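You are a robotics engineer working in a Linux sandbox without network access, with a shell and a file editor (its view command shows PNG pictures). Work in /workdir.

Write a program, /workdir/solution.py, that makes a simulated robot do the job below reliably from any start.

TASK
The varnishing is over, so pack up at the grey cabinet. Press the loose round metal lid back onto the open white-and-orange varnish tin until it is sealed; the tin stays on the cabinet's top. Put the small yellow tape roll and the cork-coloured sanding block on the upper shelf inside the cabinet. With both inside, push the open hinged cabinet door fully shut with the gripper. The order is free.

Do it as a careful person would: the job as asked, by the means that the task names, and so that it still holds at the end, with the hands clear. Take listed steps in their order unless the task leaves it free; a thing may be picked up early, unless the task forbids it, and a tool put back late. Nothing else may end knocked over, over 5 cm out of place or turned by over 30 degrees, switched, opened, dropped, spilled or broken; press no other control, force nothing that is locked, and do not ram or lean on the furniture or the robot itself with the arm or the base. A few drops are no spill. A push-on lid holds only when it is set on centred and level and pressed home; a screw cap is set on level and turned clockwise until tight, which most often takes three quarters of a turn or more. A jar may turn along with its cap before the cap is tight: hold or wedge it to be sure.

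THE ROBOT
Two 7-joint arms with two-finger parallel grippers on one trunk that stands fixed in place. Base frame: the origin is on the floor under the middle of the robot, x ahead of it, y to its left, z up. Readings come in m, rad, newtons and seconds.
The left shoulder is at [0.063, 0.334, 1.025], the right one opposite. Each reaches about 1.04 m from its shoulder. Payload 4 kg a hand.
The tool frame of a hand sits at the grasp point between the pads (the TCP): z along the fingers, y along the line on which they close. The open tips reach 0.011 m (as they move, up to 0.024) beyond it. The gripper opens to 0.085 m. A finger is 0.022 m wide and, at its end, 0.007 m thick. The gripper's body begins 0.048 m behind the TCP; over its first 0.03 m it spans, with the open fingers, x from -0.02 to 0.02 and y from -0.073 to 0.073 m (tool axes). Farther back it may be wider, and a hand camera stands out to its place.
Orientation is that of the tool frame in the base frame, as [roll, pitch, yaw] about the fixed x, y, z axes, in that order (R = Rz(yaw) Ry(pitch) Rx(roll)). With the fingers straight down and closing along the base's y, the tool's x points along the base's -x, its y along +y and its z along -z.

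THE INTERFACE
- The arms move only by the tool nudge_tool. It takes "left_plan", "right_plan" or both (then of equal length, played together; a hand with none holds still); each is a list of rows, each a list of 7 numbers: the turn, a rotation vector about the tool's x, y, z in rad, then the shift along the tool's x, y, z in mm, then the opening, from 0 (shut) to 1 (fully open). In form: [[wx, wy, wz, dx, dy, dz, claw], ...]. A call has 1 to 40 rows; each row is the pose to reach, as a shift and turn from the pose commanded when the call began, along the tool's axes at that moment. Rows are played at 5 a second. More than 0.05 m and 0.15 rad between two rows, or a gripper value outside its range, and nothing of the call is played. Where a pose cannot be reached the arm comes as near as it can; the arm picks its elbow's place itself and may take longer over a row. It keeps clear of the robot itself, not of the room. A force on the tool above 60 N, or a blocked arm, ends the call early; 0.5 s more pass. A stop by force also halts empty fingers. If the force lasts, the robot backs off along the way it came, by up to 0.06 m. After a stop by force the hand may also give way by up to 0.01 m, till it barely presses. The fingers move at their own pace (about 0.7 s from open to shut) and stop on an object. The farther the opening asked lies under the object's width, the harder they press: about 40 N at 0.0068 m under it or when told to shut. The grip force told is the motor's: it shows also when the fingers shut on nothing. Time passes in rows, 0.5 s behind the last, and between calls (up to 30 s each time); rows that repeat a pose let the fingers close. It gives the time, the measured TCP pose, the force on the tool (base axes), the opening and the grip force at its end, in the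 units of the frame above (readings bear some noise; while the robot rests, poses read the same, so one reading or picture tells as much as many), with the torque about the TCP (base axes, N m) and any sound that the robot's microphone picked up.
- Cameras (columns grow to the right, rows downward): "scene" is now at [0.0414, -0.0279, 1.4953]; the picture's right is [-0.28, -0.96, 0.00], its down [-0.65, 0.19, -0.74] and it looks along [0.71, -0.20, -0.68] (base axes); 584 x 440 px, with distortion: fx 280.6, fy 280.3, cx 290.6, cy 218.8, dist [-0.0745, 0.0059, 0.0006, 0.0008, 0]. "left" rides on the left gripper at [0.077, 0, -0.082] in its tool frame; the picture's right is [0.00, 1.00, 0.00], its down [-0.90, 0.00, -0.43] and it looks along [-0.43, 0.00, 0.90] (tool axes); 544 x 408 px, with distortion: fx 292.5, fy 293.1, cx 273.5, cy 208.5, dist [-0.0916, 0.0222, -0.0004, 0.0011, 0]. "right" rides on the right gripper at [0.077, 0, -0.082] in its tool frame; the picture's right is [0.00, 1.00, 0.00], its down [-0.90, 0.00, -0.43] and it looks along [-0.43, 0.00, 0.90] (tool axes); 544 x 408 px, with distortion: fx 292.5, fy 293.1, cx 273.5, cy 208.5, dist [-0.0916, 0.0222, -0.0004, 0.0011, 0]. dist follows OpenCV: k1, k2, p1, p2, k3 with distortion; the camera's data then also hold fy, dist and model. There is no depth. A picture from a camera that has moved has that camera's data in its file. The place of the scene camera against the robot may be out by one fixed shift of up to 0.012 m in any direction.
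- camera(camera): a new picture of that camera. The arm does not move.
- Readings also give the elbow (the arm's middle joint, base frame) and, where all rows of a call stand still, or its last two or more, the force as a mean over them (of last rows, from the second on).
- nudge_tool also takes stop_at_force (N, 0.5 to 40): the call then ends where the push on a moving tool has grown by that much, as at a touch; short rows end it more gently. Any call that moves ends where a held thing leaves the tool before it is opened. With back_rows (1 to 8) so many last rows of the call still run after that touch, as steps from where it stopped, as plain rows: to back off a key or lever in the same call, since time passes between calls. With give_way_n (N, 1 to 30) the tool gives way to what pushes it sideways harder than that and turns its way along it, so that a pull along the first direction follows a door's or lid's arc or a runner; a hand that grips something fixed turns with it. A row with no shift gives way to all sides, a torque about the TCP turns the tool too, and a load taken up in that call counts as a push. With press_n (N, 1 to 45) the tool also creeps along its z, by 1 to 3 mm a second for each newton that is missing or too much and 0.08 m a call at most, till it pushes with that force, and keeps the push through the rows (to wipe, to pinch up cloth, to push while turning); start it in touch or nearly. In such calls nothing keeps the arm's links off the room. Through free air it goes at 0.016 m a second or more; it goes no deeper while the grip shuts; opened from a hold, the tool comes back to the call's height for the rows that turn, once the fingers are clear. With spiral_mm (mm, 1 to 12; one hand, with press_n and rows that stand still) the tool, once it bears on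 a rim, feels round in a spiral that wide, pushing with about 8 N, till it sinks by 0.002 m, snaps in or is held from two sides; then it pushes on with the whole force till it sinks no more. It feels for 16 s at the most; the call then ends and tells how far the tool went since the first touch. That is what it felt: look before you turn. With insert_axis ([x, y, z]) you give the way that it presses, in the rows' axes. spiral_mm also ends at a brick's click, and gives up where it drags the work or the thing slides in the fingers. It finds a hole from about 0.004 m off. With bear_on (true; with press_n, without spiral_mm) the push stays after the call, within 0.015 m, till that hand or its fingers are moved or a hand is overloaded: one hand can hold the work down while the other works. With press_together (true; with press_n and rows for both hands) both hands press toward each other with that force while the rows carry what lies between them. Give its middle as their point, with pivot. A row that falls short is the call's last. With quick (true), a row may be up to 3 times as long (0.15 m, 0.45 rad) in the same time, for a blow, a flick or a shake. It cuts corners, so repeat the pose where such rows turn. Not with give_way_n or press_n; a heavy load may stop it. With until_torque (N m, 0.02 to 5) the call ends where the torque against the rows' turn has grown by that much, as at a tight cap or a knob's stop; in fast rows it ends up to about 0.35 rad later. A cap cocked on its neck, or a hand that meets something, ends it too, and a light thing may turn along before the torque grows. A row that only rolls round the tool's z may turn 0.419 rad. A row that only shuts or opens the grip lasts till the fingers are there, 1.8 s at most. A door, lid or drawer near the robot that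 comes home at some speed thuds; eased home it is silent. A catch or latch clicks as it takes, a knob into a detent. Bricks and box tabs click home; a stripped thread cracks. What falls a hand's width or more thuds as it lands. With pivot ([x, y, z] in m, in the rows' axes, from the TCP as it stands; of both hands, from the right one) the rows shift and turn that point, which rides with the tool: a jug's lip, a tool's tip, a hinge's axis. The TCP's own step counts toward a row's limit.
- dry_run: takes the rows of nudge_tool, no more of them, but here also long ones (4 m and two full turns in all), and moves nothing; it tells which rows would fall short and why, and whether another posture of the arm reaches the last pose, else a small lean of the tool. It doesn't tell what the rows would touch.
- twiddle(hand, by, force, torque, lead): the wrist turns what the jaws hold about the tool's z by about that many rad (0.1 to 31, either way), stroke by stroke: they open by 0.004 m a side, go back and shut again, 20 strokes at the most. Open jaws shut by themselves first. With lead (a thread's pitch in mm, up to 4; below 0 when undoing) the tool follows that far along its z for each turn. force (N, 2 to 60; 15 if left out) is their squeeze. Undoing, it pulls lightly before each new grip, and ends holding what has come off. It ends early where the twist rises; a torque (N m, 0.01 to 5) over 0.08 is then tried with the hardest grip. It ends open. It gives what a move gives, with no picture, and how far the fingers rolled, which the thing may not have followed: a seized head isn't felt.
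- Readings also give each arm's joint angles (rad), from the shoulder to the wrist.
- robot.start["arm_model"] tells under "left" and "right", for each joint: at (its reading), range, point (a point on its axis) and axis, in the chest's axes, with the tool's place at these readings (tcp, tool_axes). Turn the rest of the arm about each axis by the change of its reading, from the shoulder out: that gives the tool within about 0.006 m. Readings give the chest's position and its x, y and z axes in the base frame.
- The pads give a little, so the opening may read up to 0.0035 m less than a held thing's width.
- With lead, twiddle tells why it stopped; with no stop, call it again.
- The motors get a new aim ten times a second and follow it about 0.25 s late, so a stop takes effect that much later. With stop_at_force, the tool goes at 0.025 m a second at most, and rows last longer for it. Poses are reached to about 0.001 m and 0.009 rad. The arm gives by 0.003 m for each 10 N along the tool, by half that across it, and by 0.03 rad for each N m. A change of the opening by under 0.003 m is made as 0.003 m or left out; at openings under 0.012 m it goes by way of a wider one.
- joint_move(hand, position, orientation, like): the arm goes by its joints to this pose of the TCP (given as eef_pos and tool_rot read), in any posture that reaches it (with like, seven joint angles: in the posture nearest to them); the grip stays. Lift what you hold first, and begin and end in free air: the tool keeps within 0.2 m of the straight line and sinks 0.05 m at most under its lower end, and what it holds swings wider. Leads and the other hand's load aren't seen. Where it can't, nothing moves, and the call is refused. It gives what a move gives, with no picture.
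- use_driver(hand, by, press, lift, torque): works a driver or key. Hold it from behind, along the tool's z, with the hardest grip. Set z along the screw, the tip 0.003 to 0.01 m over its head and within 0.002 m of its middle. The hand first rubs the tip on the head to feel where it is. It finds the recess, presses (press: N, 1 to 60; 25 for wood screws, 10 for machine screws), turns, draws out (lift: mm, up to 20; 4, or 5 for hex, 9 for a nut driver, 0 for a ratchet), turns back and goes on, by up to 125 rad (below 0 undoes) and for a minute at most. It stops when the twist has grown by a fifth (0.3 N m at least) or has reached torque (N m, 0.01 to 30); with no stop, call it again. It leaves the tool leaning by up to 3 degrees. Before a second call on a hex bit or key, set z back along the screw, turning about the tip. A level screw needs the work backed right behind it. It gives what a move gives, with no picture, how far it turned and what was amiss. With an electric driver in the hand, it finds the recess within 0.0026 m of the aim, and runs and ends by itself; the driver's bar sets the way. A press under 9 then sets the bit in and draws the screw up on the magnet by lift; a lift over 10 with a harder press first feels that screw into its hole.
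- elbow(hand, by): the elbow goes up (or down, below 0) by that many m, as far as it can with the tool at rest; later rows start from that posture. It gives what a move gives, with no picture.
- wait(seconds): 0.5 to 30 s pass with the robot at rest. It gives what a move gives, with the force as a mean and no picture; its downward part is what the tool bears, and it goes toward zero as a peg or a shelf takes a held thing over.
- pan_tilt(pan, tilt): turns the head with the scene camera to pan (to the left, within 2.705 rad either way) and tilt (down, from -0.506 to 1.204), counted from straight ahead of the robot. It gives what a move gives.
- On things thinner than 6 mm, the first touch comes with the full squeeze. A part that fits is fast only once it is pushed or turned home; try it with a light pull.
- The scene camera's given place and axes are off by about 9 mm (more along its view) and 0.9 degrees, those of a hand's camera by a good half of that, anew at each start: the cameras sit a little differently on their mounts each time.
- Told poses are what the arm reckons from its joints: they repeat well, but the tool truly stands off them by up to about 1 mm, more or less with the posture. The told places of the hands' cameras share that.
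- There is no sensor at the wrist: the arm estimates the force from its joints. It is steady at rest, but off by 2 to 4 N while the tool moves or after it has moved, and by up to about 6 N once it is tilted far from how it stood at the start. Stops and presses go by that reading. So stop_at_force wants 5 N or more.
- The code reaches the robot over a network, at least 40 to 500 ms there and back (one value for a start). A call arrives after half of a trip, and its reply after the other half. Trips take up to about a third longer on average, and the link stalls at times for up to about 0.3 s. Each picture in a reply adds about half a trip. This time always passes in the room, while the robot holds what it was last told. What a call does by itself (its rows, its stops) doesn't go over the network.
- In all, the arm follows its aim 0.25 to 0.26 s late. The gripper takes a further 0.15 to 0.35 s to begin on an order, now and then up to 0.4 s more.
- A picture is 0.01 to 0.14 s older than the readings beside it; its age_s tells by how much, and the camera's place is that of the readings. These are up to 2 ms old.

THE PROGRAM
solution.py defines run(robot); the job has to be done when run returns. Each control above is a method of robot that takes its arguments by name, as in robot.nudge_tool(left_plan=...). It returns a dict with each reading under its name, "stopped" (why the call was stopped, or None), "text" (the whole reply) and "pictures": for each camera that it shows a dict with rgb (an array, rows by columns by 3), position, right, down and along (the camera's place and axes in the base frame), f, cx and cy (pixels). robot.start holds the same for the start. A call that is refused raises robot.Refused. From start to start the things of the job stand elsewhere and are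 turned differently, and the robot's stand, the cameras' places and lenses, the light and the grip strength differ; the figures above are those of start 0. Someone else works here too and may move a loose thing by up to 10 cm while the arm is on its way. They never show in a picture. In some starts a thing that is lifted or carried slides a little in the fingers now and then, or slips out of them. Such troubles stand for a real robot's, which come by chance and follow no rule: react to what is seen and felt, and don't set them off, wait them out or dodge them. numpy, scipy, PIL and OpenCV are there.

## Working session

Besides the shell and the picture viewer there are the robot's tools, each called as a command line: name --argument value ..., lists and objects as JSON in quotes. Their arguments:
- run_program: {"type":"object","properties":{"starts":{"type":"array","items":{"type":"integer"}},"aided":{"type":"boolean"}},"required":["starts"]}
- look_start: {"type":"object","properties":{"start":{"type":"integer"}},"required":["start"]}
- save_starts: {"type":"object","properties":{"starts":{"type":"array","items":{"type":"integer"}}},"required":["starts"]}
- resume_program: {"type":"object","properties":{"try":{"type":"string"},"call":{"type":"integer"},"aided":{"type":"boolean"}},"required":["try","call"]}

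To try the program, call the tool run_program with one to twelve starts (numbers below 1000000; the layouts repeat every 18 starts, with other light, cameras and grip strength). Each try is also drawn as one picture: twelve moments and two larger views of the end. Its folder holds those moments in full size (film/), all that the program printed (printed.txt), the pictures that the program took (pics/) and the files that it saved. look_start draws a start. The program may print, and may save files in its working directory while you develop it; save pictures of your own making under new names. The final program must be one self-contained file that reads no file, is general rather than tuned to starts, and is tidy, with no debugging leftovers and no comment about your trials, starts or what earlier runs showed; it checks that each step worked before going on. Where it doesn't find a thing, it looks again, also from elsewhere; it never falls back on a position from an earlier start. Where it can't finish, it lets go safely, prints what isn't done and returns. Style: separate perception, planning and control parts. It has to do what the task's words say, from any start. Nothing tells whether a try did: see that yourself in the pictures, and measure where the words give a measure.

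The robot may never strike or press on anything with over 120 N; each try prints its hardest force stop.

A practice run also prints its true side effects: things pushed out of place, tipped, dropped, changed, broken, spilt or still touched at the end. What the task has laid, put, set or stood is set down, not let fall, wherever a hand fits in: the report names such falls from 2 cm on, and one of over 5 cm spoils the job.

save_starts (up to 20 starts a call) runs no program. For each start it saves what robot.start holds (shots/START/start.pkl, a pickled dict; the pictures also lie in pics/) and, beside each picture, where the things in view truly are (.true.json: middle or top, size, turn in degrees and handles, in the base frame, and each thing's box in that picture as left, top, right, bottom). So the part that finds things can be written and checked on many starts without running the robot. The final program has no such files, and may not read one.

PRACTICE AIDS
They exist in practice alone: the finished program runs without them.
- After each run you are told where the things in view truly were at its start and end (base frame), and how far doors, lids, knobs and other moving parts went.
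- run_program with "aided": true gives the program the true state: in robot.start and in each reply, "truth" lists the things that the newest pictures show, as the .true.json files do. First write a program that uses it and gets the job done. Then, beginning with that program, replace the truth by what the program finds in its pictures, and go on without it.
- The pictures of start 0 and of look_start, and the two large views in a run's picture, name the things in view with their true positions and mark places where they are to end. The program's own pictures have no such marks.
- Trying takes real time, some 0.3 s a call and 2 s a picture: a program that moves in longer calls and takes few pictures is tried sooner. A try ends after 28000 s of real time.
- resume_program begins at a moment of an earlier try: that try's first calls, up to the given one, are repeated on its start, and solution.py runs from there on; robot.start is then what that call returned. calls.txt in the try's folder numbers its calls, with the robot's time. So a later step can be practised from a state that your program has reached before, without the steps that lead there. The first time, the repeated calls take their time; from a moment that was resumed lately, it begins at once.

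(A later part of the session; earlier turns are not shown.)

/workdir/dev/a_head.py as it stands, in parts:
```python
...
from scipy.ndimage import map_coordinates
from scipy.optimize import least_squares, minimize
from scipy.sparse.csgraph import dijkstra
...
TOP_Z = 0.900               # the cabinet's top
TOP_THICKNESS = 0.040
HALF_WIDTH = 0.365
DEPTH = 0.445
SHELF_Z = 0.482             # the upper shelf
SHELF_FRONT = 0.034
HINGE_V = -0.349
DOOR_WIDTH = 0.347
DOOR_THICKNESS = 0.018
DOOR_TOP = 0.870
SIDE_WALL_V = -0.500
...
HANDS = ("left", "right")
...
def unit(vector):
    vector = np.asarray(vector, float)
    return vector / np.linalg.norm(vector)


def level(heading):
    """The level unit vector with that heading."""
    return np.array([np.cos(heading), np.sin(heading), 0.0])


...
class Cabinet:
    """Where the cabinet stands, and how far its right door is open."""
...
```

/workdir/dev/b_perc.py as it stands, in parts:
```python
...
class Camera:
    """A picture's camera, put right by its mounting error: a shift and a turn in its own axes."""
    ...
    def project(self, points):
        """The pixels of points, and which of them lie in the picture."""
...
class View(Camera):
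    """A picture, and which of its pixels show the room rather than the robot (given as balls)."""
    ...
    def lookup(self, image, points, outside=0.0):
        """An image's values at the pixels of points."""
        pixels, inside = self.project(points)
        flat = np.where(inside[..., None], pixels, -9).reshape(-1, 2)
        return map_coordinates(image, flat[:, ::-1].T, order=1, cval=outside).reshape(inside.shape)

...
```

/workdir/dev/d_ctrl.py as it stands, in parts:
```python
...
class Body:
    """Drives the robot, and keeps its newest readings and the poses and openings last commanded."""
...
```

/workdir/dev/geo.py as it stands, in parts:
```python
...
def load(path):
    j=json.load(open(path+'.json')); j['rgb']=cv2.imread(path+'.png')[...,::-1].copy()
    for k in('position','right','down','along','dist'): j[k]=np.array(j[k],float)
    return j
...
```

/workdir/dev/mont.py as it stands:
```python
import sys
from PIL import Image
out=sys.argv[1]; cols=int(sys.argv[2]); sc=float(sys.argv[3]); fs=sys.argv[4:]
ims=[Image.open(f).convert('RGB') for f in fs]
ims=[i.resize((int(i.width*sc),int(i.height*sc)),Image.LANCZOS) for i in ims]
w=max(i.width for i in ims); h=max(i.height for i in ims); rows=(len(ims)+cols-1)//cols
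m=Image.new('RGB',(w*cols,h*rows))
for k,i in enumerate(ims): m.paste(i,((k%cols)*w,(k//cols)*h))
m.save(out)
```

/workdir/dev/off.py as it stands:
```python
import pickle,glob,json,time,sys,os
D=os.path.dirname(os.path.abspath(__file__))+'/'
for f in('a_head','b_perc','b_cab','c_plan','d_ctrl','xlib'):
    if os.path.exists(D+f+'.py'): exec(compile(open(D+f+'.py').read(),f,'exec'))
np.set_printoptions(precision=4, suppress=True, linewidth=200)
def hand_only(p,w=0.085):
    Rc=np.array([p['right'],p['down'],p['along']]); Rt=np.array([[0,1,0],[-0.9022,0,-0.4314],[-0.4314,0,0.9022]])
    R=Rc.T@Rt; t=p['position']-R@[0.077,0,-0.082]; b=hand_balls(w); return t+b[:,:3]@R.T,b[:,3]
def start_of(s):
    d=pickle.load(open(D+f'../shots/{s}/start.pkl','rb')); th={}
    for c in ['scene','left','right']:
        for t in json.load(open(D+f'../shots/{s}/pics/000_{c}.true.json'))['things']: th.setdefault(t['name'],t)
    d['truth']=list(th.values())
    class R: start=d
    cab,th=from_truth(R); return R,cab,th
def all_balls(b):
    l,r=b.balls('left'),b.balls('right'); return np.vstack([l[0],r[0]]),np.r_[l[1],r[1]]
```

View /tmp/m1.png

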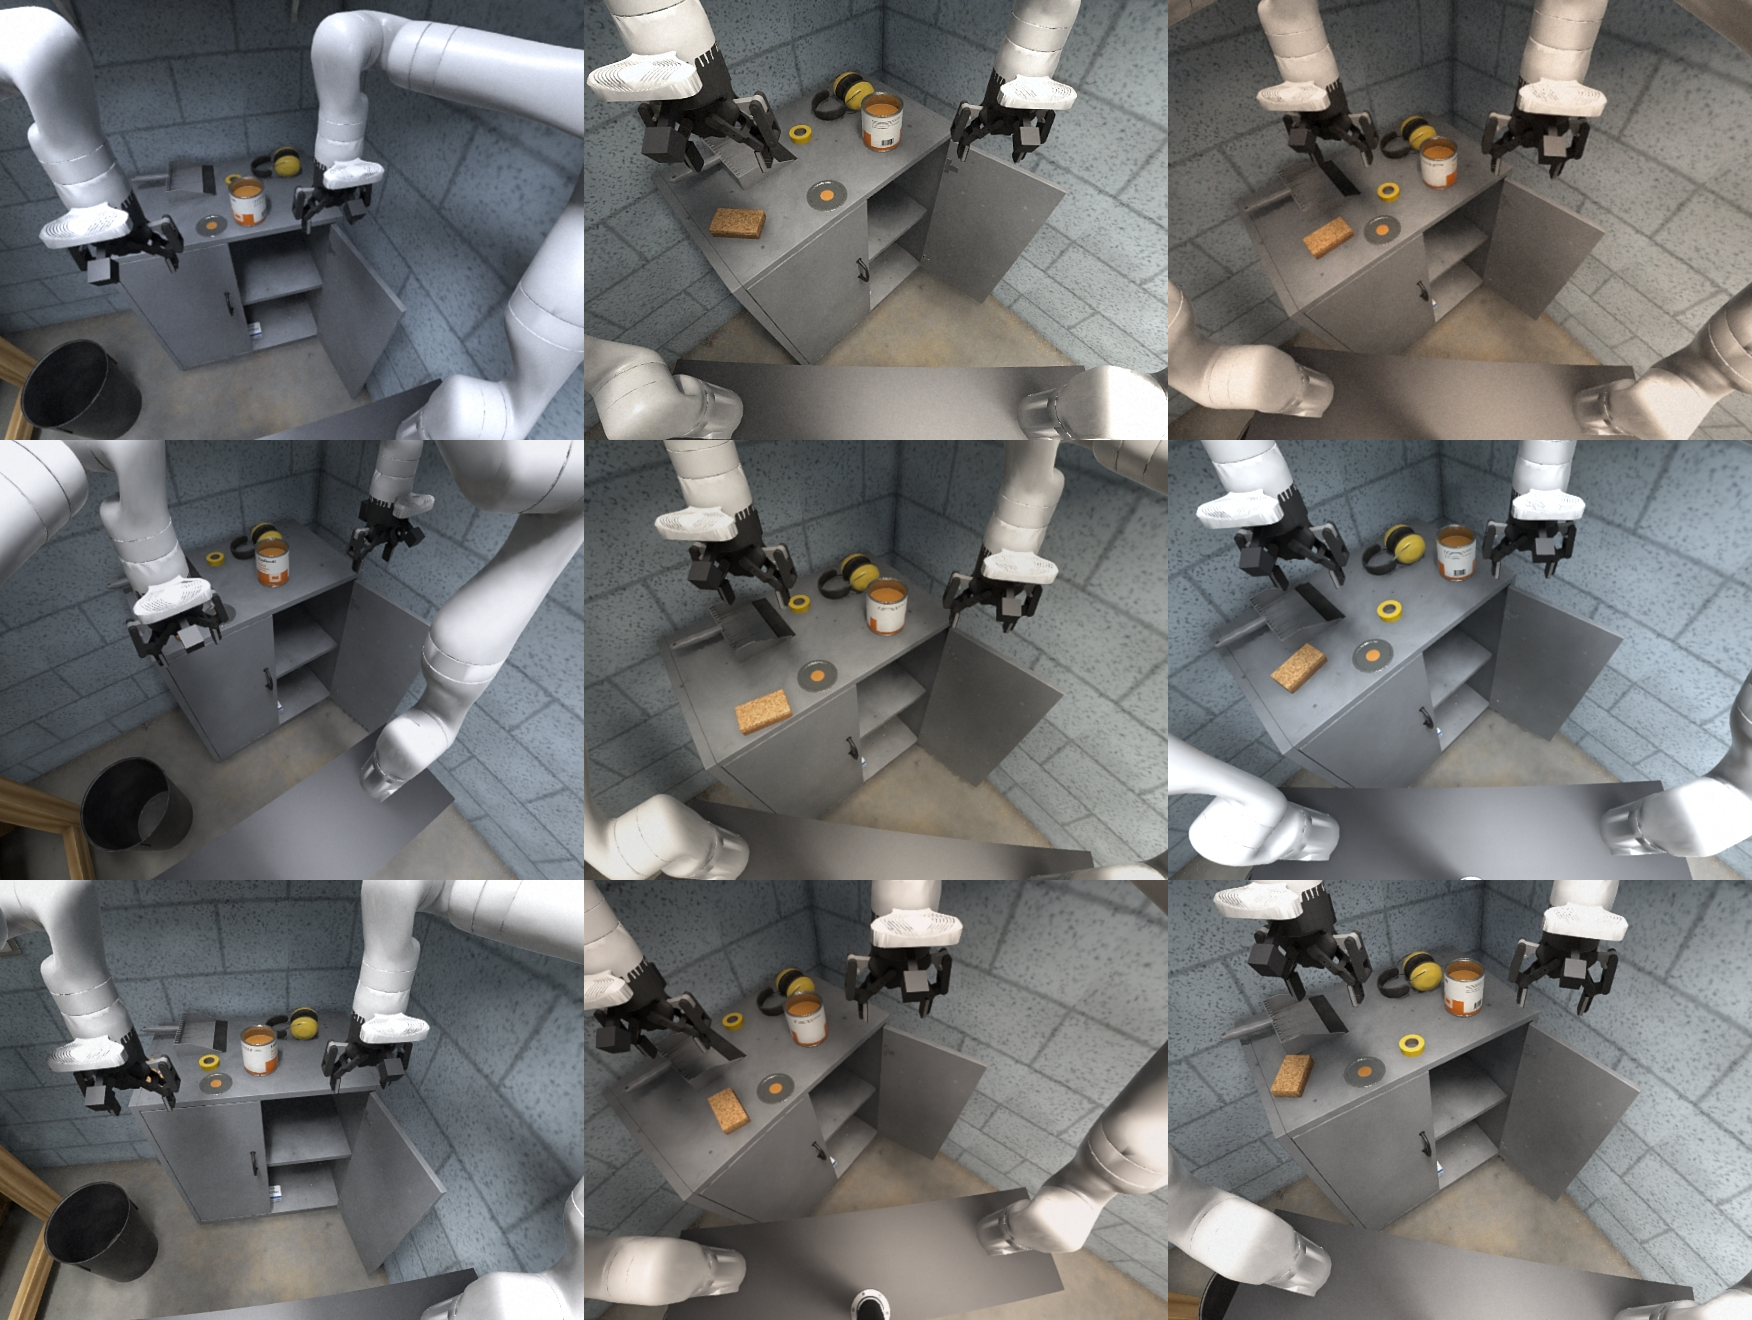

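View /tmp/m2.png

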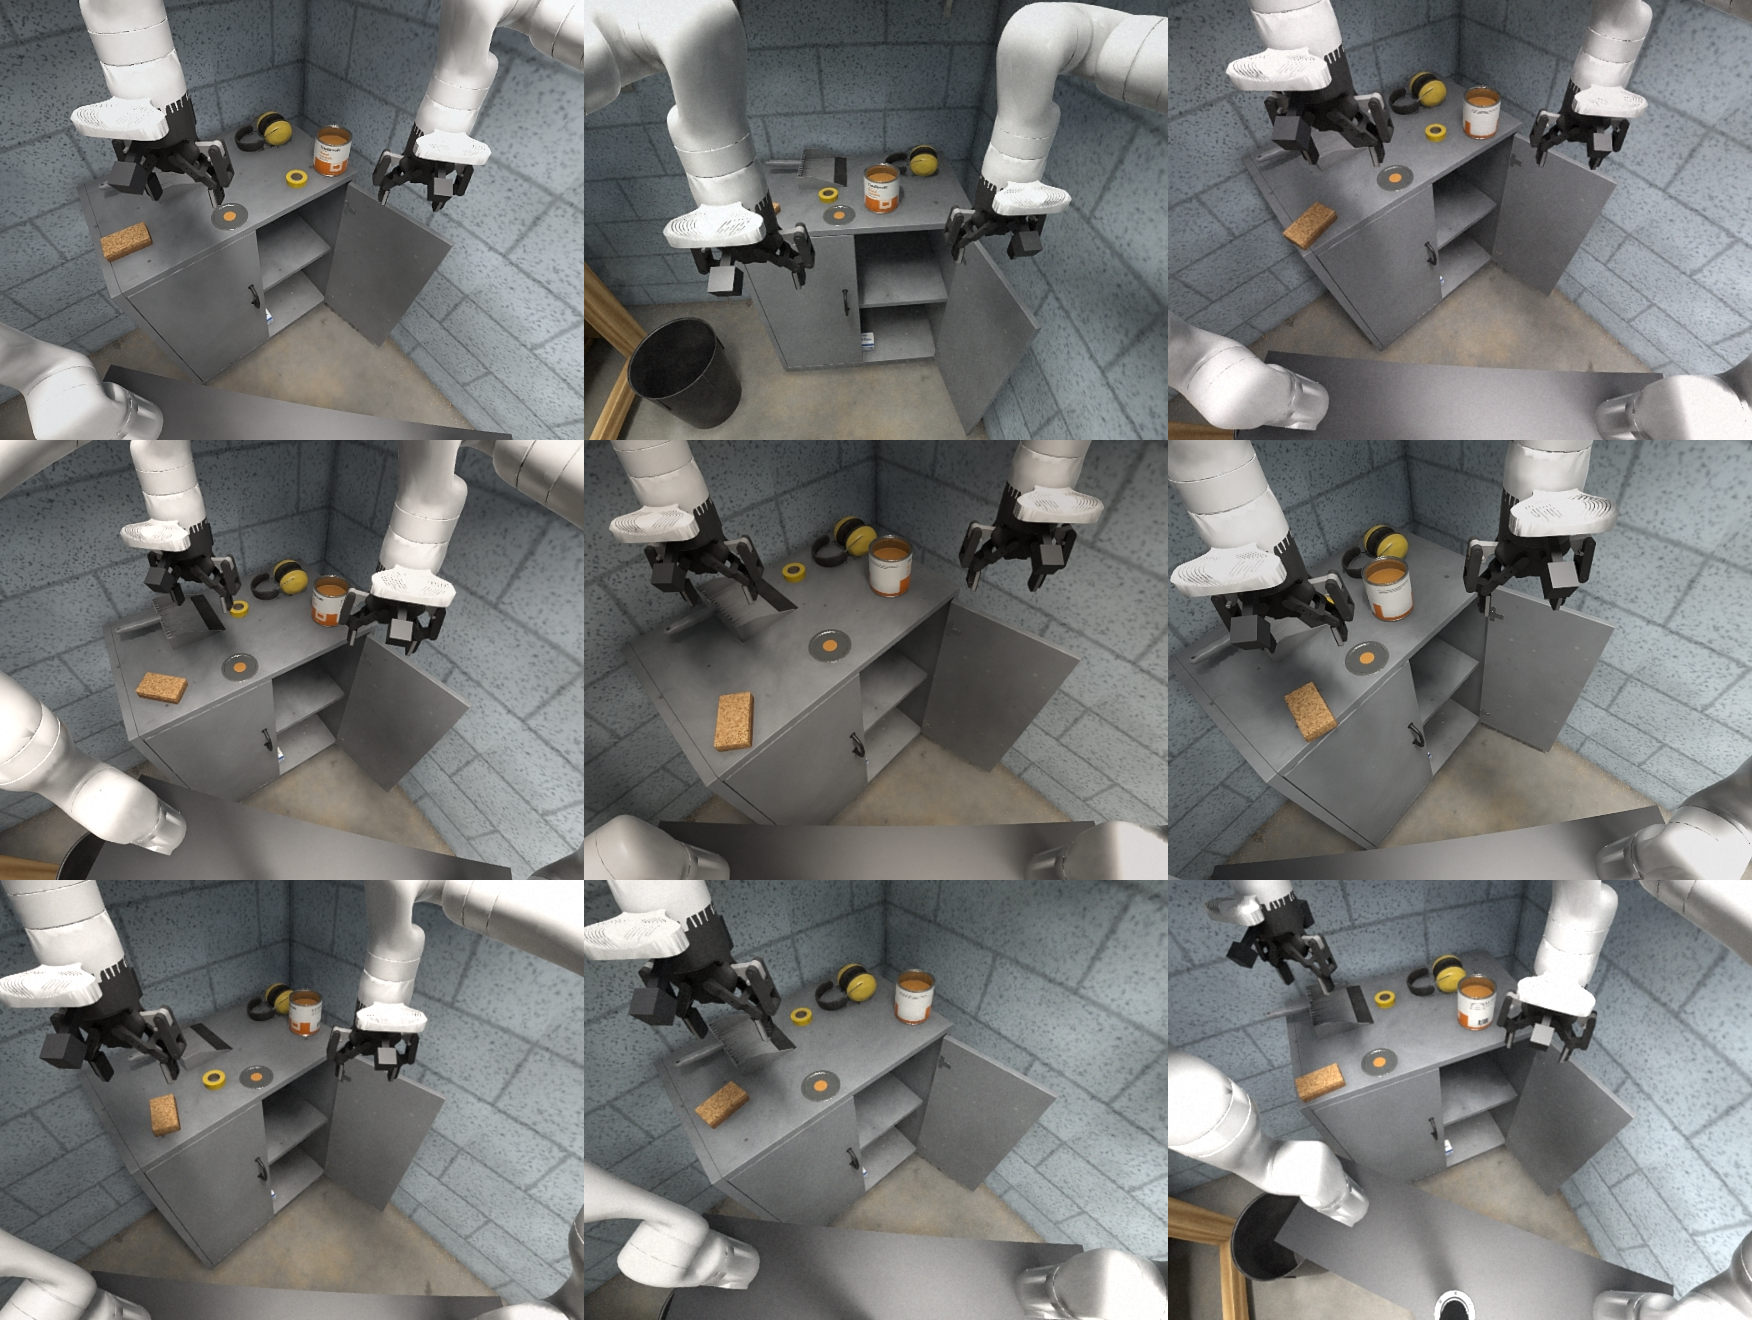

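```bash
cd /workdir/dev; cat > t2.py <<'E'
from off import *
errs=pickle.load(open('errs.pkl','rb'))
ims=[]
for s in (0,13):
    d=pickle.load(open(f'../runs/010_start{s}/data.pkl','rb')); R,cab,th=start_of(s)
    for n in('front','shelf','door'):
        p=d[n][0]; im=cv2.resize(np.array(p['rgb'])[...,::-1],None,fx=1.2,fy=1.2,interpolation=cv2.INTER_CUBIC)
        im=np.clip(255*(im/255.)**0.75,0,255).astype('u1')
        ims.append(im)
cv2.imwrite('/tmp/a.png',np.vstack([np.hstack(ims[:3]),np.hstack(ims[3:])]))
E
python t2.py
```

```text
(no output)
```

View /tmp/a.png

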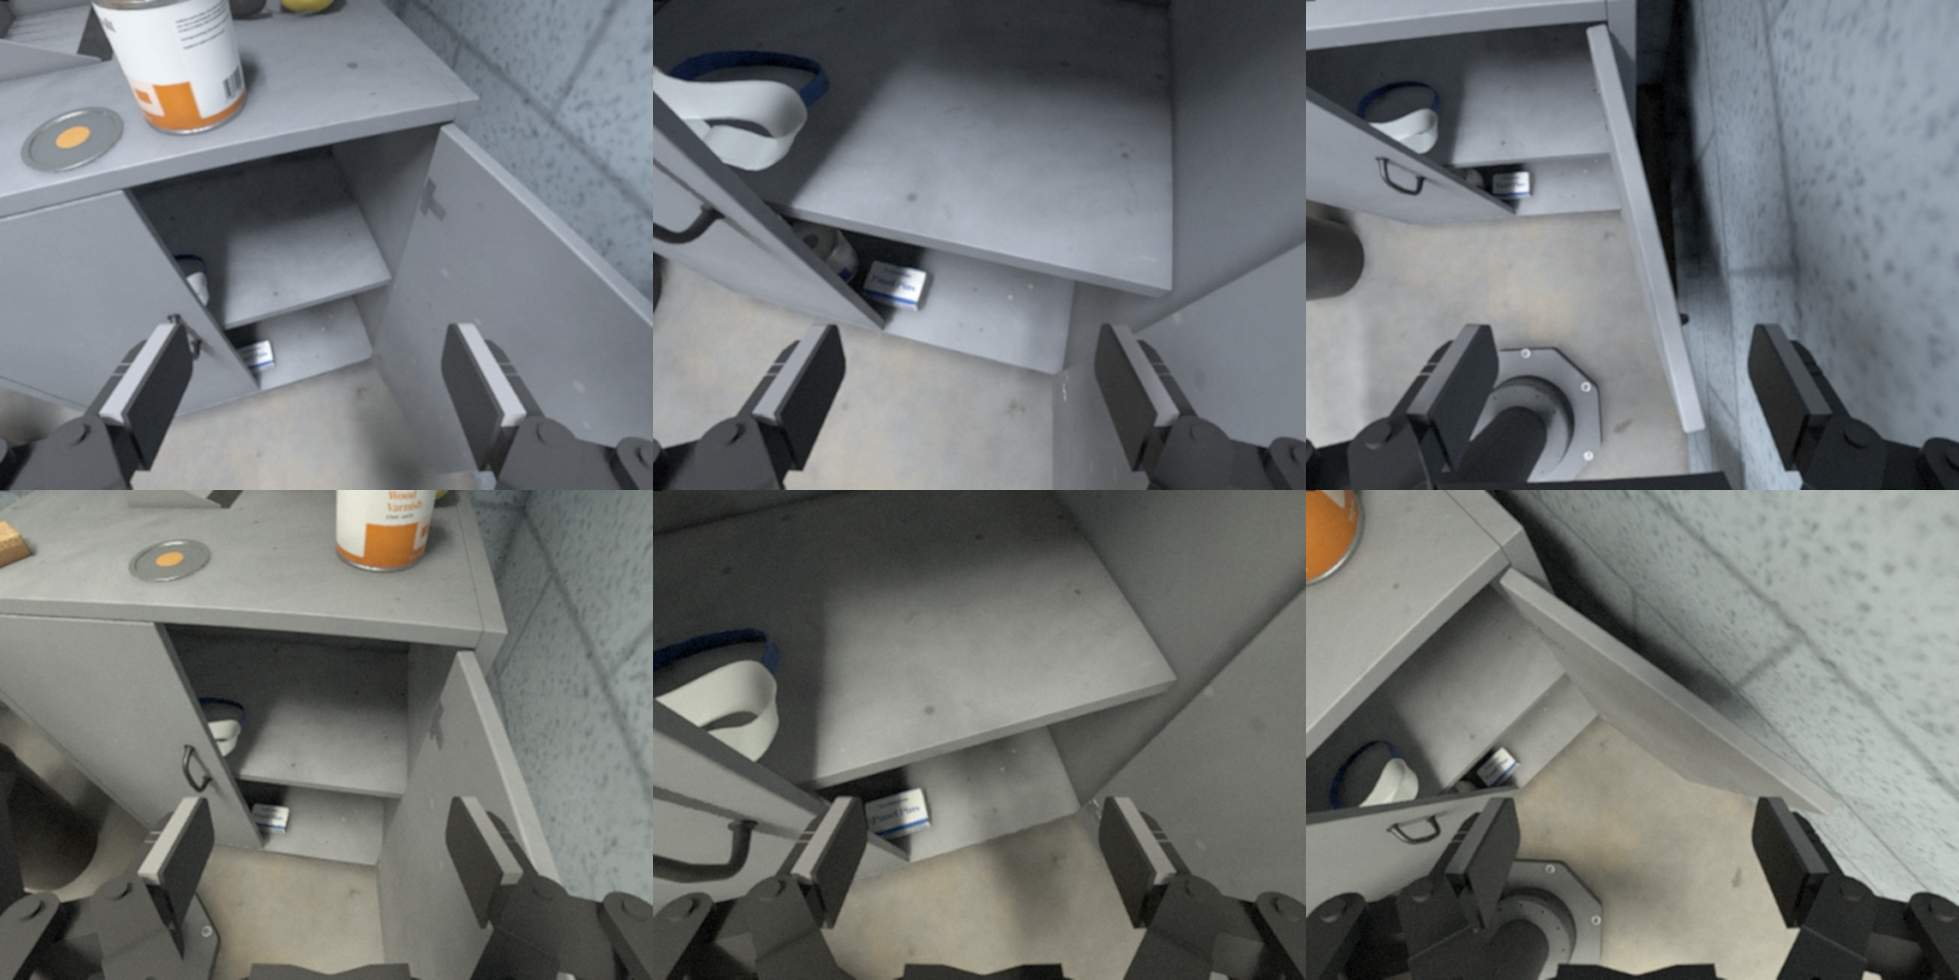

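```bash
cd /workdir/dev; cat > t3.py <<'E'
from off import *
errs=pickle.load(open('errs.pkl','rb'))
P=dict(uf=0.0,W=0.372,ZB=0.872,D=0.445,vl=0.002,T=0.018,us=0.034,st=0.018,zb=0.07,DT=0.868,DW=0.347,out=0.0,ins=-0.018,DB=0.07,vi=-0.35)
def segs(P,cab):
    g=P; pl=cab.place; od=cab.on_door
    return {'front':(pl([g['uf'],-.35,.9]),pl([g['uf'],.35,.9])),
     'under':(pl([g['uf'],-.33,g['ZB']]),pl([g['uf'],-0.01,g['ZB']])),
     'right':(pl([0.02,-g['W'],.9]),pl([.4,-g['W'],.9])),
     'left':(pl([0.02,g['W'],.9]),pl([.4,g['W'],.9])),
     'back':(pl([g['D'],-.35,.9]),pl([g['D'],.35,.9])),
     'ldoor':(pl([g['uf'],g['vl'],.1]),pl([g['uf'],g['vl'],.85])),
     'ldoor_in':(pl([g['uf']+g['T'],g['vl'],.1]),pl([g['uf']+g['T'],g['vl'],.85])),
     'shelf':(pl([g['us'],-.33,.482]),pl([g['us'],-.04,.482])),
     'shelf_low':(pl([g['us'],-.33,.482-g['st']]),pl([g['us'],-.04,.482-g['st']])),
     'shelf_side':(pl([.05,g['vi'],.482]),pl([.3,g['vi'],.482])),
     'floor':(pl([g['uf'],-.33,g['zb']]),pl([g['uf'],-.02,g['zb']])),
     'dtop_out':(od(0.02,g['out'],g['DT']),od(0.33,g['out'],g['DT'])),
     'dtop_in':(od(0.02,g['ins'],g['DT']),od(0.33,g['ins'],g['DT'])),
     'dfree_in':(od(g['DW'],g['ins'],.1),od(g['DW'],g['ins'],.85)),
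     'dbot':(od(0.02,g['ins'],g['DB']),od(0.33,g['ins'],g['DB']))}
if __name__=='__main__':
  ims=[]
  for s in (0,13):
    d=pickle.load(open(f'../runs/010_start{s}/data.pkl','rb')); R,cab,th=start_of(s)
    for n in('front','door','tin'):
        p=d[n][0]; im=cv2.resize(np.array(p['rgb'])[...,::-1],None,fx=1.2,fy=1.2,interpolation=cv2.INTER_CUBIC)
        im=np.clip(255*(im/255.)**0.75,0,255).astype('u1'); c=Camera(p,errs[s])
        for k,(a,b) in segs(P,cab).items():
            px,ok=c.project(np.linspace(a,b,25))
            for q in px[ok]: cv2.circle(im,tuple(np.round(((q+.5)*1.2-.5)*16).astype(int)),14,(0,0,255),-1,cv2.LINE_AA,4)
        ims.append(im)
  cv2.imwrite('/tmp/a.png',np.vstack([np.hstack(ims[:3]),np.hstack(ims[3:])]))
E
python t3.py
```

```text
(no output)
```

View /tmp/a.png

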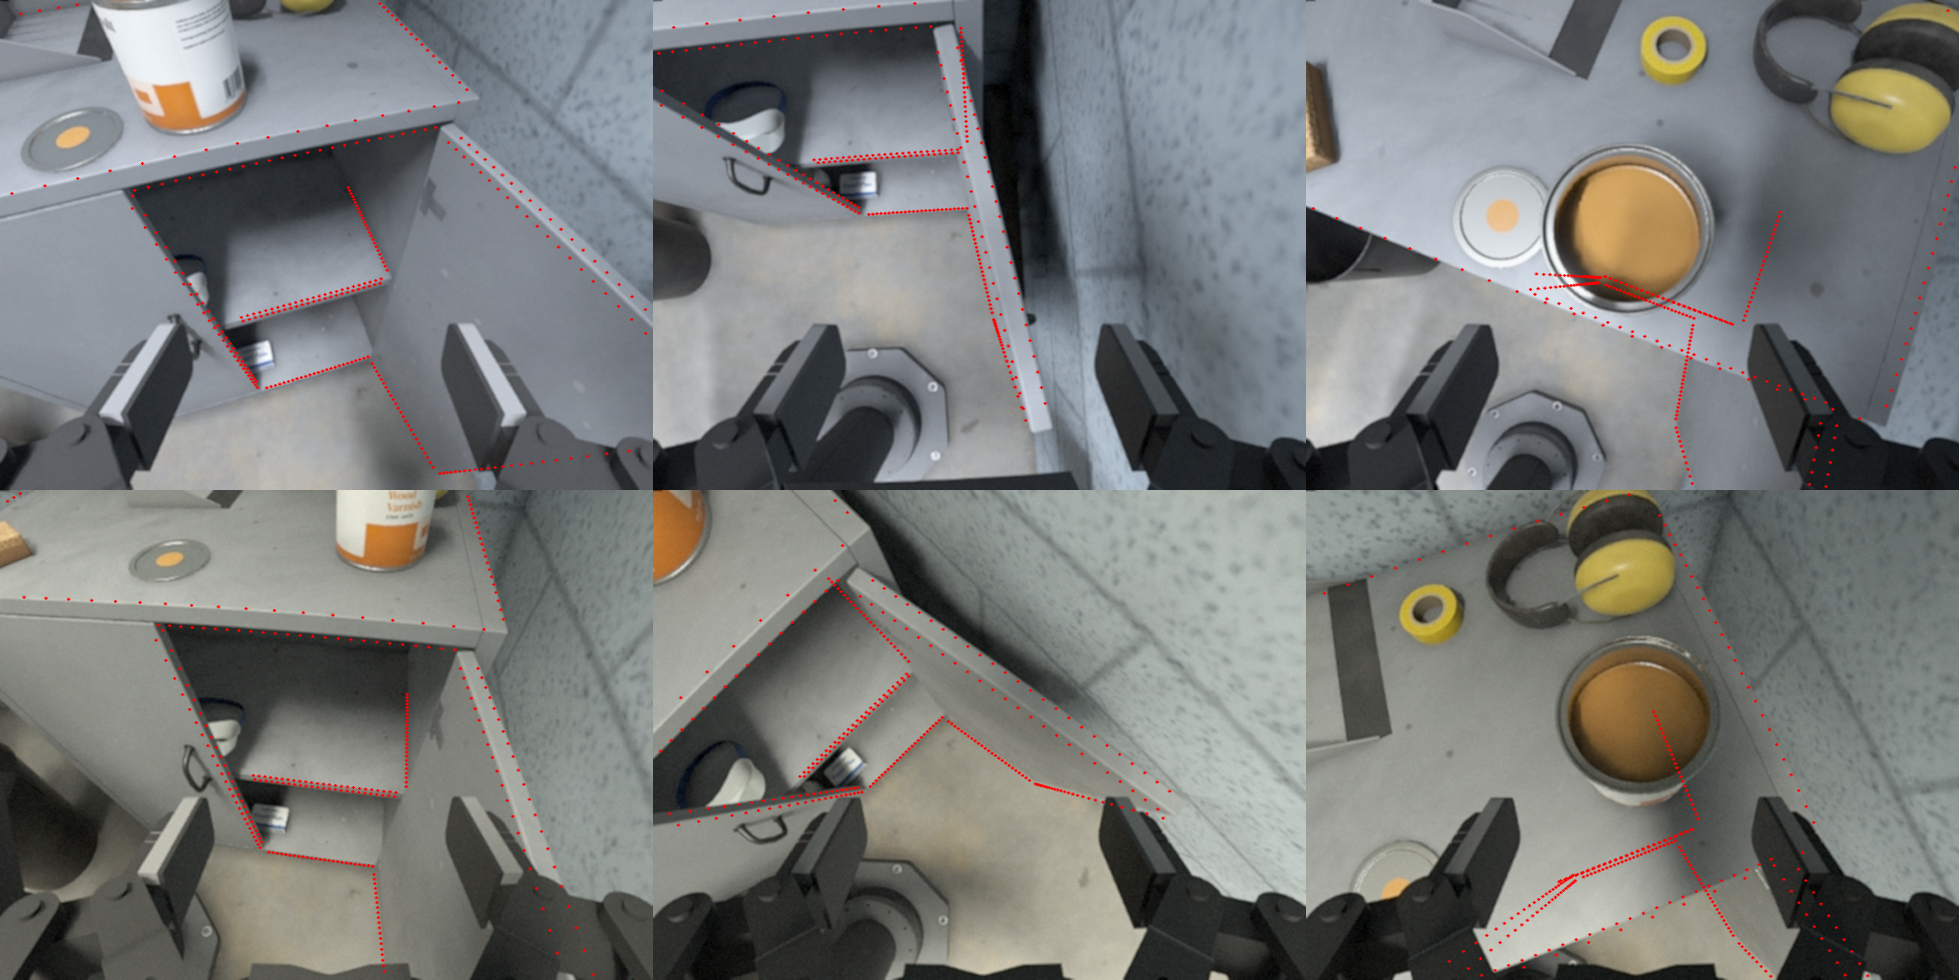

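```bash
cd /workdir/dev; cat > t4.py <<'E'
from t3 import *
from scipy.signal import find_peaks
pics=[]
for s in errs:
    d=pickle.load(open(f'../runs/010_start{s}/data.pkl','rb')); R,cab,th=start_of(s)
    for n in d:
        if n=='scene0': continue
        p=d[n][0]; v=View(p,errs[s],hand_only(p)); g=np.log(cv2.GaussianBlur(v.rgb.mean(2),(0,0),0.7)+10)
        pics.append((n,cab,v,cv2.Sobel(g,5,1,0)/8*v.free,cv2.Sobel(g,5,0,1)/8*v.free))
def scan(seg,par,lo,hi,names=None):
    xs=np.arange(lo,hi,0.0005); out=[]
    for x in xs:
        Q=dict(P); Q[par]=x; tot=0;n=0
        for nm,cab,v,gx,gy in pics:
            if names and nm not in names: continue
            a,b=segs(Q,cab)[seg]; pts=np.linspace(a,b,30); px,ok=v.project(pts); t=v.project(pts+unit(b-a)*0.002)[0]-px; t/=np.linalg.norm(t,axis=1,keepdims=True)+1e-9
            gn=(v.lookup(gx,pts)*t[:,1]-v.lookup(gy,pts)*t[:,0])[ok]
            tot+=np.clip(gn,-0.08,0.08).sum(); n+=ok.sum()
        out.append(tot/max(n,1))
    out=np.array(out); pk=find_peaks(np.abs(out),height=0.3*np.abs(out).max())[0]
    print(seg,par,[(float(round(xs[k],4)),float(round(out[k],3))) for k in pk],flush=True)
scan('front','uf',-0.01,0.01,('cal0','cal4','front','tin','block'))
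scan('under','ZB',0.85,0.885,('front',))
scan('right','W',0.34,0.40,('front','tin','door'))
scan('left','W',0.34,0.40,('block','cal0'))
scan('back','D',0.42,0.47,('tape','tin'))
scan('ldoor','vl',-0.025,0.02,('front','shelf','door'))
scan('shelf','us',0.015,0.05,('front','shelf','door'))
scan('shelf_side','vi',-0.37,-0.33,('front','shelf'))
scan('floor','zb',0.03,0.11,('front','shelf','door'))
scan('dtop_out','out',-0.025,0.015,('door',))
scan('dtop_out','out',-0.025,0.015,('front',))
scan('dfree_in','DW',0.32,0.38,('front','door'))
E
python t4.py
```

```text
front uf [(0.0005, -0.045)]
under ZB [(0.8775, -0.08)]
right W [(0.348, 0.013), (0.3525, -0.014), (0.3735, 0.044)]
left W [(0.3495, -0.028), (0.3525, 0.033), (0.374, -0.053)]
back D [(0.4495, 0.026), (0.4555, -0.029), (0.4685, -0.013)]
ldoor vl [(-0.0015, 0.072)]
shelf us [(0.022, -0.071), (0.0305, -0.079)]
shelf_side vi [(-0.357, -0.027), (-0.3485, 0.047)]
floor zb [(0.0695, -0.08)]
dtop_out out [(-0.016, 0.051), (0.0005, -0.064)]
dtop_out out [(-0.0145, 0.044), (0.0035, -0.038)]
dfree_in DW [(0.3365, -0.016), (0.338, -0.016), (0.3415, -0.016)]
```

```bash
cd /workdir/dev; python - <<'E'
s=open('a_head.py').read()
s=s.replace("TOP_THICKNESS = 0.040","TOP_THICKNESS = 0.022").replace("HALF_WIDTH = 0.365","HALF_WIDTH = 0.374").replace("DEPTH = 0.445","DEPTH = 0.450")
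s=s.replace("SHELF_FRONT = 0.034","SHELF_FRONT = 0.031\nFLOOR_Z = 0.070             # the cabinet's floor").replace("DOOR_TOP = 0.870","DOOR_TOP = 0.875")
s=s.replace("from scipy.optimize import least_squares, minimize","from scipy.optimize import least_squares")
open('a_head.py','w').write(s)
E
cat > b_cab.py <<'E'


DIRECTIONS = 12             # in which a picture is searched for edges

# Straight edges as (start, end): the cabinet's in its frame, the door's as they lie with it shut, from its hinge.
BODY_EDGES = [((0, -HALF_WIDTH, TOP_Z), (0, HALF_WIDTH, TOP_Z)),
              ((0, -HALF_WIDTH, TOP_Z), (DEPTH, -HALF_WIDTH, TOP_Z)),
              ((0, HALF_WIDTH, TOP_Z), (DEPTH, HALF_WIDTH, TOP_Z)),
              ((DEPTH, -HALF_WIDTH, TOP_Z), (DEPTH, HALF_WIDTH, TOP_Z)),
              ((0, HINGE_V, TOP_Z - TOP_THICKNESS), (0, 0, TOP_Z - TOP_THICKNESS)),
              ((0, 0, FLOOR_Z), (0, 0, DOOR_TOP)),
              ((0, HINGE_V, FLOOR_Z), (0, 0, FLOOR_Z)),
              ((SHELF_FRONT, HINGE_V, SHELF_Z), (SHELF_FRONT, -0.03, SHELF_Z))]
DOOR_EDGES = [((0, 0, DOOR_TOP), (0, DOOR_WIDTH, DOOR_TOP)),
              ((DOOR_THICKNESS, 0, DOOR_TOP), (DOOR_THICKNESS, DOOR_WIDTH, DOOR_TOP)),
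              ((DOOR_THICKNESS, DOOR_WIDTH, FLOOR_Z), (DOOR_THICKNESS, DOOR_WIDTH, DOOR_TOP)),
              ((DOOR_THICKNESS, 0, FLOOR_Z), (DOOR_THICKNESS, DOOR_WIDTH, FLOOR_Z))]


def dashes(edges, spacing):
    """Short dashes (start, end) along the edges; upright edges get half as many."""
    found = []
    for start, end in np.array(edges, float):
        count = int(np.linalg.norm((end - start) * [1, 1, 0.5]) / spacing) + 1
        found += [(point, point + 0.005 * unit(end - start))
                  for point in start + np.outer((np.arange(count) + 0.5) / count, end - start)]
    return np.array(found)


def turned(points, angles):
    """The points (..., dashes, 2, 3) turned about z by each of the angles."""
    cos, sin = np.cos(angles)[:, None, None], np.sin(angles)[:, None, None]
    x, y, z = np.moveaxis(points, -1, 0)
    return np.stack([cos * x - sin * y, sin * x + cos * y, z + 0 * cos], axis=-1)


def cabinet_dashes(poses, spacing):
    """The dashes of the cabinet's edges for each pose (x, y, yaw, door angle)."""
    body = dashes(BODY_EDGES, spacing)
    door = turned(dashes(DOOR_EDGES, spacing), poses[:, 3]) + [0, HINGE_V, 0]
    local = np.concatenate([np.broadcast_to(body, (len(poses), *body.shape)), door], axis=1)
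    return turned(local, poses[:, 2]) + (poses[:, :3] * [1, 1, 0])[:, None, None]


class Edges:
    """How clearly a view shows an edge, for each pixel and each direction."""

    def __init__(self, view, length=5.0):
        self.view = view
        grey = np.log(view.rgb.mean(axis=2) + 10)
        x, y = np.meshgrid(*[np.arange(-12, 13)] * 2)
        self.strength = np.empty((DIRECTIONS, *grey.shape), np.float32)
        for k in range(DIRECTIONS):
            cos, sin, _ = level(np.pi * k / DIRECTIONS)
            along, across = cos * x + sin * y, cos * y - sin * x
            kernel = across * np.exp(-0.5 * (along / length) ** 2 - 0.5 * (across / 0.9) ** 2)
            step = np.abs(cv2.filter2D(grey, -1, kernel / np.maximum(kernel, 0).sum()))
            self.strength[k] = np.sqrt(step) * np.minimum(1, step / (cv2.dilate(step, np.ones((3, 3))) + 1e-6)) ** 0.5
        self.strength = np.tanh(self.strength / 0.4)
        self.maps = {}

    def within_reach(self, reach):
        """The strongest edge within so many pixels, less what is usual round there."""
        if reach not in self.maps:
            disc = cv2.getStructuringElement(cv2.MORPH_ELLIPSE, (2 * reach + 1,) * 2)
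            maps = [cv2.dilate(strength * self.view.free, disc) for strength in self.strength]
            self.maps[reach] = np.array([(m - cv2.blur(m, (41 + 6 * reach,) * 2)) * self.view.free for m in maps])
        return self.maps[reach]

    def support(self, dashes, reach):
        """How well the picture bears out each dash; 0 for those that it does not show."""
        pixels, inside = self.view.project(dashes)
        run = pixels[..., 1, :] - pixels[..., 0, :]
        direction = np.round(np.arctan2(run[..., 1], run[..., 0]) * DIRECTIONS / np.pi) % DIRECTIONS
        where = np.array([direction, pixels[..., 0, 1], pixels[..., 0, 0]])
        return map_coordinates(self.within_reach(reach), where, order=int(reach == 0)) * inside[..., 0]


def climb(score, poses, spread, reaches):
    """Improve poses by trying ever nearer ones round the best; score(poses, reach) rates them."""
    random = np.random.default_rng(0)
    for reach in reaches:
        poses = np.vstack([poses, poses[random.integers(len(poses), size=600)] + random.normal(size=(600, len(spread))) * spread])
        scores = score(poses, reach)
        poses, spread = poses[np.argsort(-scores)[:12]], np.multiply(spread, 0.7)
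    return poses[0], scores.max()


def cabinet_score(edges, spacing):
    def score(poses, reach):
        parts = np.array_split(poses, len(poses) // 3000 + 1)
        return np.concatenate([sum(e.support(cabinet_dashes(part, spacing), reach) for e in edges).mean(axis=1) for part in parts])
    return score


def find_cabinet(views):
    """Search for the cabinet anywhere within reach in front of the robot; also tell how well it shows."""
    edges = [Edges(view) for view in views]
    u, v, yaw = np.mgrid[0.25:0.96:0.035, -0.65:0.4:0.035, -0.9:1.25:0.06].reshape(3, -1)
    poses = np.column_stack([u * np.cos(yaw) - v * np.sin(yaw), u * np.sin(yaw) + v * np.cos(yaw), yaw, np.full(len(u), 1.6)])
    poses = poses[np.argsort(-cabinet_score(edges, 0.07)(poses, 6))[:400]]
    poses = np.vstack([poses * [1, 1, 1, 0] + [0, 0, 0, door] for door in np.arange(0.4, 1.9, 0.1)])
    score = cabinet_score(edges, 0.035)
    poses, best = poses[np.argsort(-score(poses, 5))], []
    while len(poses) and len(best) < 6:
        best.append(climb(score, poses[:1], (0.015, 0.015, 0.03, 0.08), (4, 3, 2, 1, 1, 0, 0)))
        poses = poses[np.abs((poses - poses[0]) / [0.05, 0.05, 0.1, 0.3]).max(axis=1) > 1]
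    pose, clearness = max(best, key=lambda found: found[1])
    return Cabinet(*pose), clearness, best


def refine_cabinet(views, cabinet):
    """Fit the cabinet to close views, starting from a place that is off by a few centimetres."""
    guess = np.array([[*cabinet.origin[:2], cabinet.yaw, cabinet.door]])
    pose, clearness = climb(cabinet_score([Edges(view) for view in views], 0.015), guess,
                            (0.015, 0.015, 0.02, 0.04), (6, 4, 3, 2, 1, 1, 0, 0, 0, 0))
    return Cabinet(*pose), clearness
E
cat > t5.py <<'E'
from off import *
cabs={}
for s in map(int,sys.argv[1:]):
    R,cab,th=start_of(s); b=Body(R); t=time.time()
    v=View(R.start['pictures']['scene'],np.zeros(6),all_balls(b))
    c,sc,best=find_cabinet([v]); cabs[s]=c
    far=[q for p,q in best if np.hypot(*(p[:2]-c.origin[:2]))>0.04 or abs(p[2]-c.yaw)>0.08]
    print(s,np.round(cab.local(c.origin)[:2]*1000),round(np.degrees(c.yaw-cab.yaw),1),round(np.degrees(c.door),1),round(sc,3),'next',round(max(far+[0]),3),round(time.time()-t,1),flush=True)
E
python t5.py $(seq 0 35)
```

```text
0 [-10.   2.] -1.0 99.7 0.271 next 0 2.6
1 [2. 0.] 1.1 98.9 0.277 next 0 2.8
2 [ 9. 28.] -1.0 99.9 0.234 next 0.177 2.7
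3 [-1.  8.] 0.4 98.9 0.239 next 0 2.6
4 [-0.  6.] -0.1 100.4 0.253 next 0 2.6
5 [ -9. -19.] 0.5 100.9 0.295 next 0 2.6
6 [-8.  2.] -0.5 -1.8 0.268 next 0 2.7
7 [-15.  47.] -0.8 100.5 0.257 next 0 2.7
8 [14. 10.] -0.2 100.7 0.282 next 0 2.8
9 [-1. 11.] -0.7 99.4 0.308 next 0 2.7
10 [-42.  12.] 0.3 101.7 0.234 next 0 2.6
11 [-4. 13.] -0.3 92.9 0.234 next 0 2.7
12 [-8.  9.] 0.4 86.1 0.238 next 0 2.7
13 [-10.   1.] -0.9 100.3 0.285 next 0 2.8
14 [ 6. -9.] 0.4 98.8 0.255 next 0 2.7
15 [ 9. 11.] 0.1 96.1 0.265 next 0 2.5
16 [-14.  -5.] -0.2 100.5 0.326 next 0 2.7
17 [ 4. 18.] 1.8 96.3 0.201 next 0 2.8
18 [-14.  -3.] -0.6 99.3 0.299 next 0 2.7
19 [-4. 17.] 0.7 99.1 0.25 next 0 2.8
20 [-4.  7.] -0.0 98.9 0.318 next 0 2.7
21 [36. -7.] 0.5 97.2 0.235 next 0.155 2.7
22 [-8.  7.] 0.5 101.5 0.27 next 0 2.6
23 [19. 12.] -0.6 99.2 0.277 next 0 2.9
24 [10.  5.] -0.0 -2.3 0.282 next 0 2.8
25 [ 1. -9.] -0.1 99.1 0.294 next 0 2.8
26 [ 7. 11.] 0.8 100.9 0.232 next 0 2.5
27 [ 8. -4.] 1.3 96.4 0.258 next 0 2.8
28 [ 23. -12.] -0.7 100.6 0.255 next 0 2.8
29 [ -9. -22.] 1.2 102.8 0.225 next 0 2.9
30 [-32.  -1.] 0.1 102.2 0.253 next 0 3.0
31 [-8. 20.] -0.0 99.8 0.281 next 0 2.7
32 [20. -3.] 0.9 100.5 0.304 next 0 2.7
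33 [ 1. 12.] -0.3 100.6 0.247 next 0 2.6
34 [-31.   4.] 0.6 101.4 0.26 next 0.151 2.7
35 [11. 15.] -0.2 99.7 0.302 next 0 2.7
```

```bash
cd /workdir/dev; python mont.py /tmp/m1.png 6 0.6 $(for s in 0 2 3 6 7 10 12 15 17; do echo ../shots/$s/pics/000_left.png ../shots/$s/pics/000_right.png; done)
sed -i 's/^        parts = np.array_split(poses, len(poses) \/\/ 3000 + 1)/        parts = np.array_split(poses, len(poses) \/\/ 3000 + 1)/' b_cab.py
python - <<'E'
s=open('b_cab.py').read()
s=s.replace("""        return np.concatenate([sum(e.support(cabinet_dashes(part, spacing), reach) for e in edges).mean(axis=1) for part in parts])
""","""        support = [sum(e.support(cabinet_dashes(part, spacing), reach) for e in edges).mean(axis=1) for part in parts]
        return np.concatenate(support) * (poses[:, 3] > 0.3)
""")
open('b_cab.py','w').write(s)
s=open('t5.py').read()
s=s.replace("    print(s,","    c2,sc2=refine_cabinet([View(R.start['pictures'][h],np.zeros(6),all_balls(b)) for h in HANDS],c)\n    print(s,np.round(cab.local(c2.origin)[:2]*1000),round(np.degrees(c2.yaw-cab.yaw),1),round(np.degrees(c2.door),1),round(sc2,3),'   |  ',")
open('t5.py','w').write(s)
E
python t5.py $(seq 0 35)
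```

```text
0 [ 2. -8.] 0.2 99.5 0.403    |   [-10.   2.] -1.0 99.7 0.271 next 0 5.5
1 [-6.  2.] 0.8 102.1 0.276    |   [2. 0.] 1.1 98.9 0.277 next 0 5.1
2 [  2. -13.] -0.2 99.7 0.333    |   [ 9. 28.] -1.0 99.9 0.234 next 0.177 5.1
3 [-3.  3.] 0.3 101.6 0.299    |   [-1.  8.] 0.4 98.9 0.239 next 0 5.6
4 [-1. -2.] 0.4 99.9 0.407    |   [-0.  6.] -0.1 100.4 0.253 next 0 4.9
5 [ 1. -0.] -0.5 100.4 0.32    |   [ -9. -19.] 0.5 100.9 0.295 next 0 5.5
6 [-7. -2.] -1.6 101.7 0.26    |   [-8. -3.] -1.3 102.6 0.261 next 0 5.2
7 [-3.  3.] -0.1 99.8 0.447    |   [-15.  47.] -0.8 100.5 0.257 next 0 5.3
8 [-3. -5.] -0.4 100.2 0.32    |   [14. 10.] -0.2 100.7 0.282 next 0 5.1
9 [-10.   1.] -0.2 100.8 0.352    |   [-1. 11.] -0.7 99.4 0.308 next 0 4.9
10 [-6.  3.] 0.6 99.6 0.442    |   [-42.  12.] 0.3 101.7 0.234 next 0 5.4
11 [-7.  3.] -0.5 99.7 0.369    |   [-4. 13.] -0.3 92.9 0.234 next 0 5.5
12 [ -3. -15.] -0.2 95.6 0.27    |   [-8.  9.] 0.4 86.1 0.238 next 0 5.2
13 [-4.  0.] -0.0 102.1 0.334    |   [-10.   1.] -0.9 100.3 0.285 next 0 5.0
14 [2. 0.] 0.1 100.0 0.372    |   [ 6. -9.] 0.4 98.8 0.255 next 0 4.6
15 [-10.   0.] 0.5 101.4 0.34    |   [ 9. 11.] 0.1 96.1 0.265 next 0 4.7
16 [ -3. -10.] -0.7 99.8 0.256    |   [-14.  -5.] -0.2 100.5 0.326 next 0 4.6
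17 [-5.  4.] -0.4 100.7 0.388    |   [ 4. 18.] 1.8 96.3 0.201 next 0 4.6
18 [-7. -0.] 0.5 99.5 0.329    |   [-14.  -3.] -0.6 99.3 0.299 next 0 4.5
19 [-14.  18.] -0.8 101.2 0.213    |   [-4. 17.] 0.7 99.1 0.25 next 0 4.9
20 [ 3. -6.] 0.0 99.6 0.321    |   [-4.  7.] -0.0 98.9 0.318 next 0 4.6
21 [-10.  -5.] -0.7 101.3 0.279    |   [36. -7.] 0.5 97.2 0.235 next 0.155 4.5
22 [-3. 11.] -0.5 100.9 0.233    |   [-8.  7.] 0.5 101.5 0.27 next 0 4.6
23 [ 3. -7.] 0.3 98.7 0.444    |   [19. 12.] -0.6 99.2 0.277 next 0 4.4
24 [-5. 10.] 0.6 99.5 0.391    |   [10. -2.] -1.2 102.0 0.267 next 0 5.1
25 [-2.  5.] 0.3 99.9 0.409    |   [ 1. -9.] -0.1 99.1 0.294 next 0 5.3
26 [-8.  3.] -0.0 102.0 0.242    |   [ 7. 11.] 0.8 100.9 0.232 next 0 5.0
27 [-9.  2.] 0.8 98.6 0.323    |   [ 8. -4.] 1.3 96.4 0.258 next 0 4.6
28 [ 0. -4.] 0.2 99.2 0.349    |   [ 23. -12.] -0.7 100.6 0.255 next 0 5.1
29 [-14.  -4.] 0.0 99.7 0.298    |   [ -9. -22.] 1.2 102.8 0.225 next 0 5.5
30 [-3. 10.] -0.3 100.4 0.382    |   [-32.  -1.] 0.1 102.2 0.253 next 0 5.2
31 [-1.  6.] -1.0 101.6 0.243    |   [-8. 20.] -0.0 99.8 0.281 next 0 4.8
32 [1. 1.] -0.1 100.5 0.387    |   [20. -3.] 0.9 100.5 0.304 next 0 4.8
33 [-17.  -6.] 0.4 98.5 0.256    |   [ 1. 12.] -0.3 100.6 0.247 next 0 4.5
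34 [ 3. -1.] -0.2 99.4 0.287    |   [-31.   4.] 0.6 101.4 0.26 next 0.151 4.9
35 [ 3. -6.] -0.3 99.9 0.263    |   [11. 15.] -0.2 99.7 0.302 next 0 5.0
```

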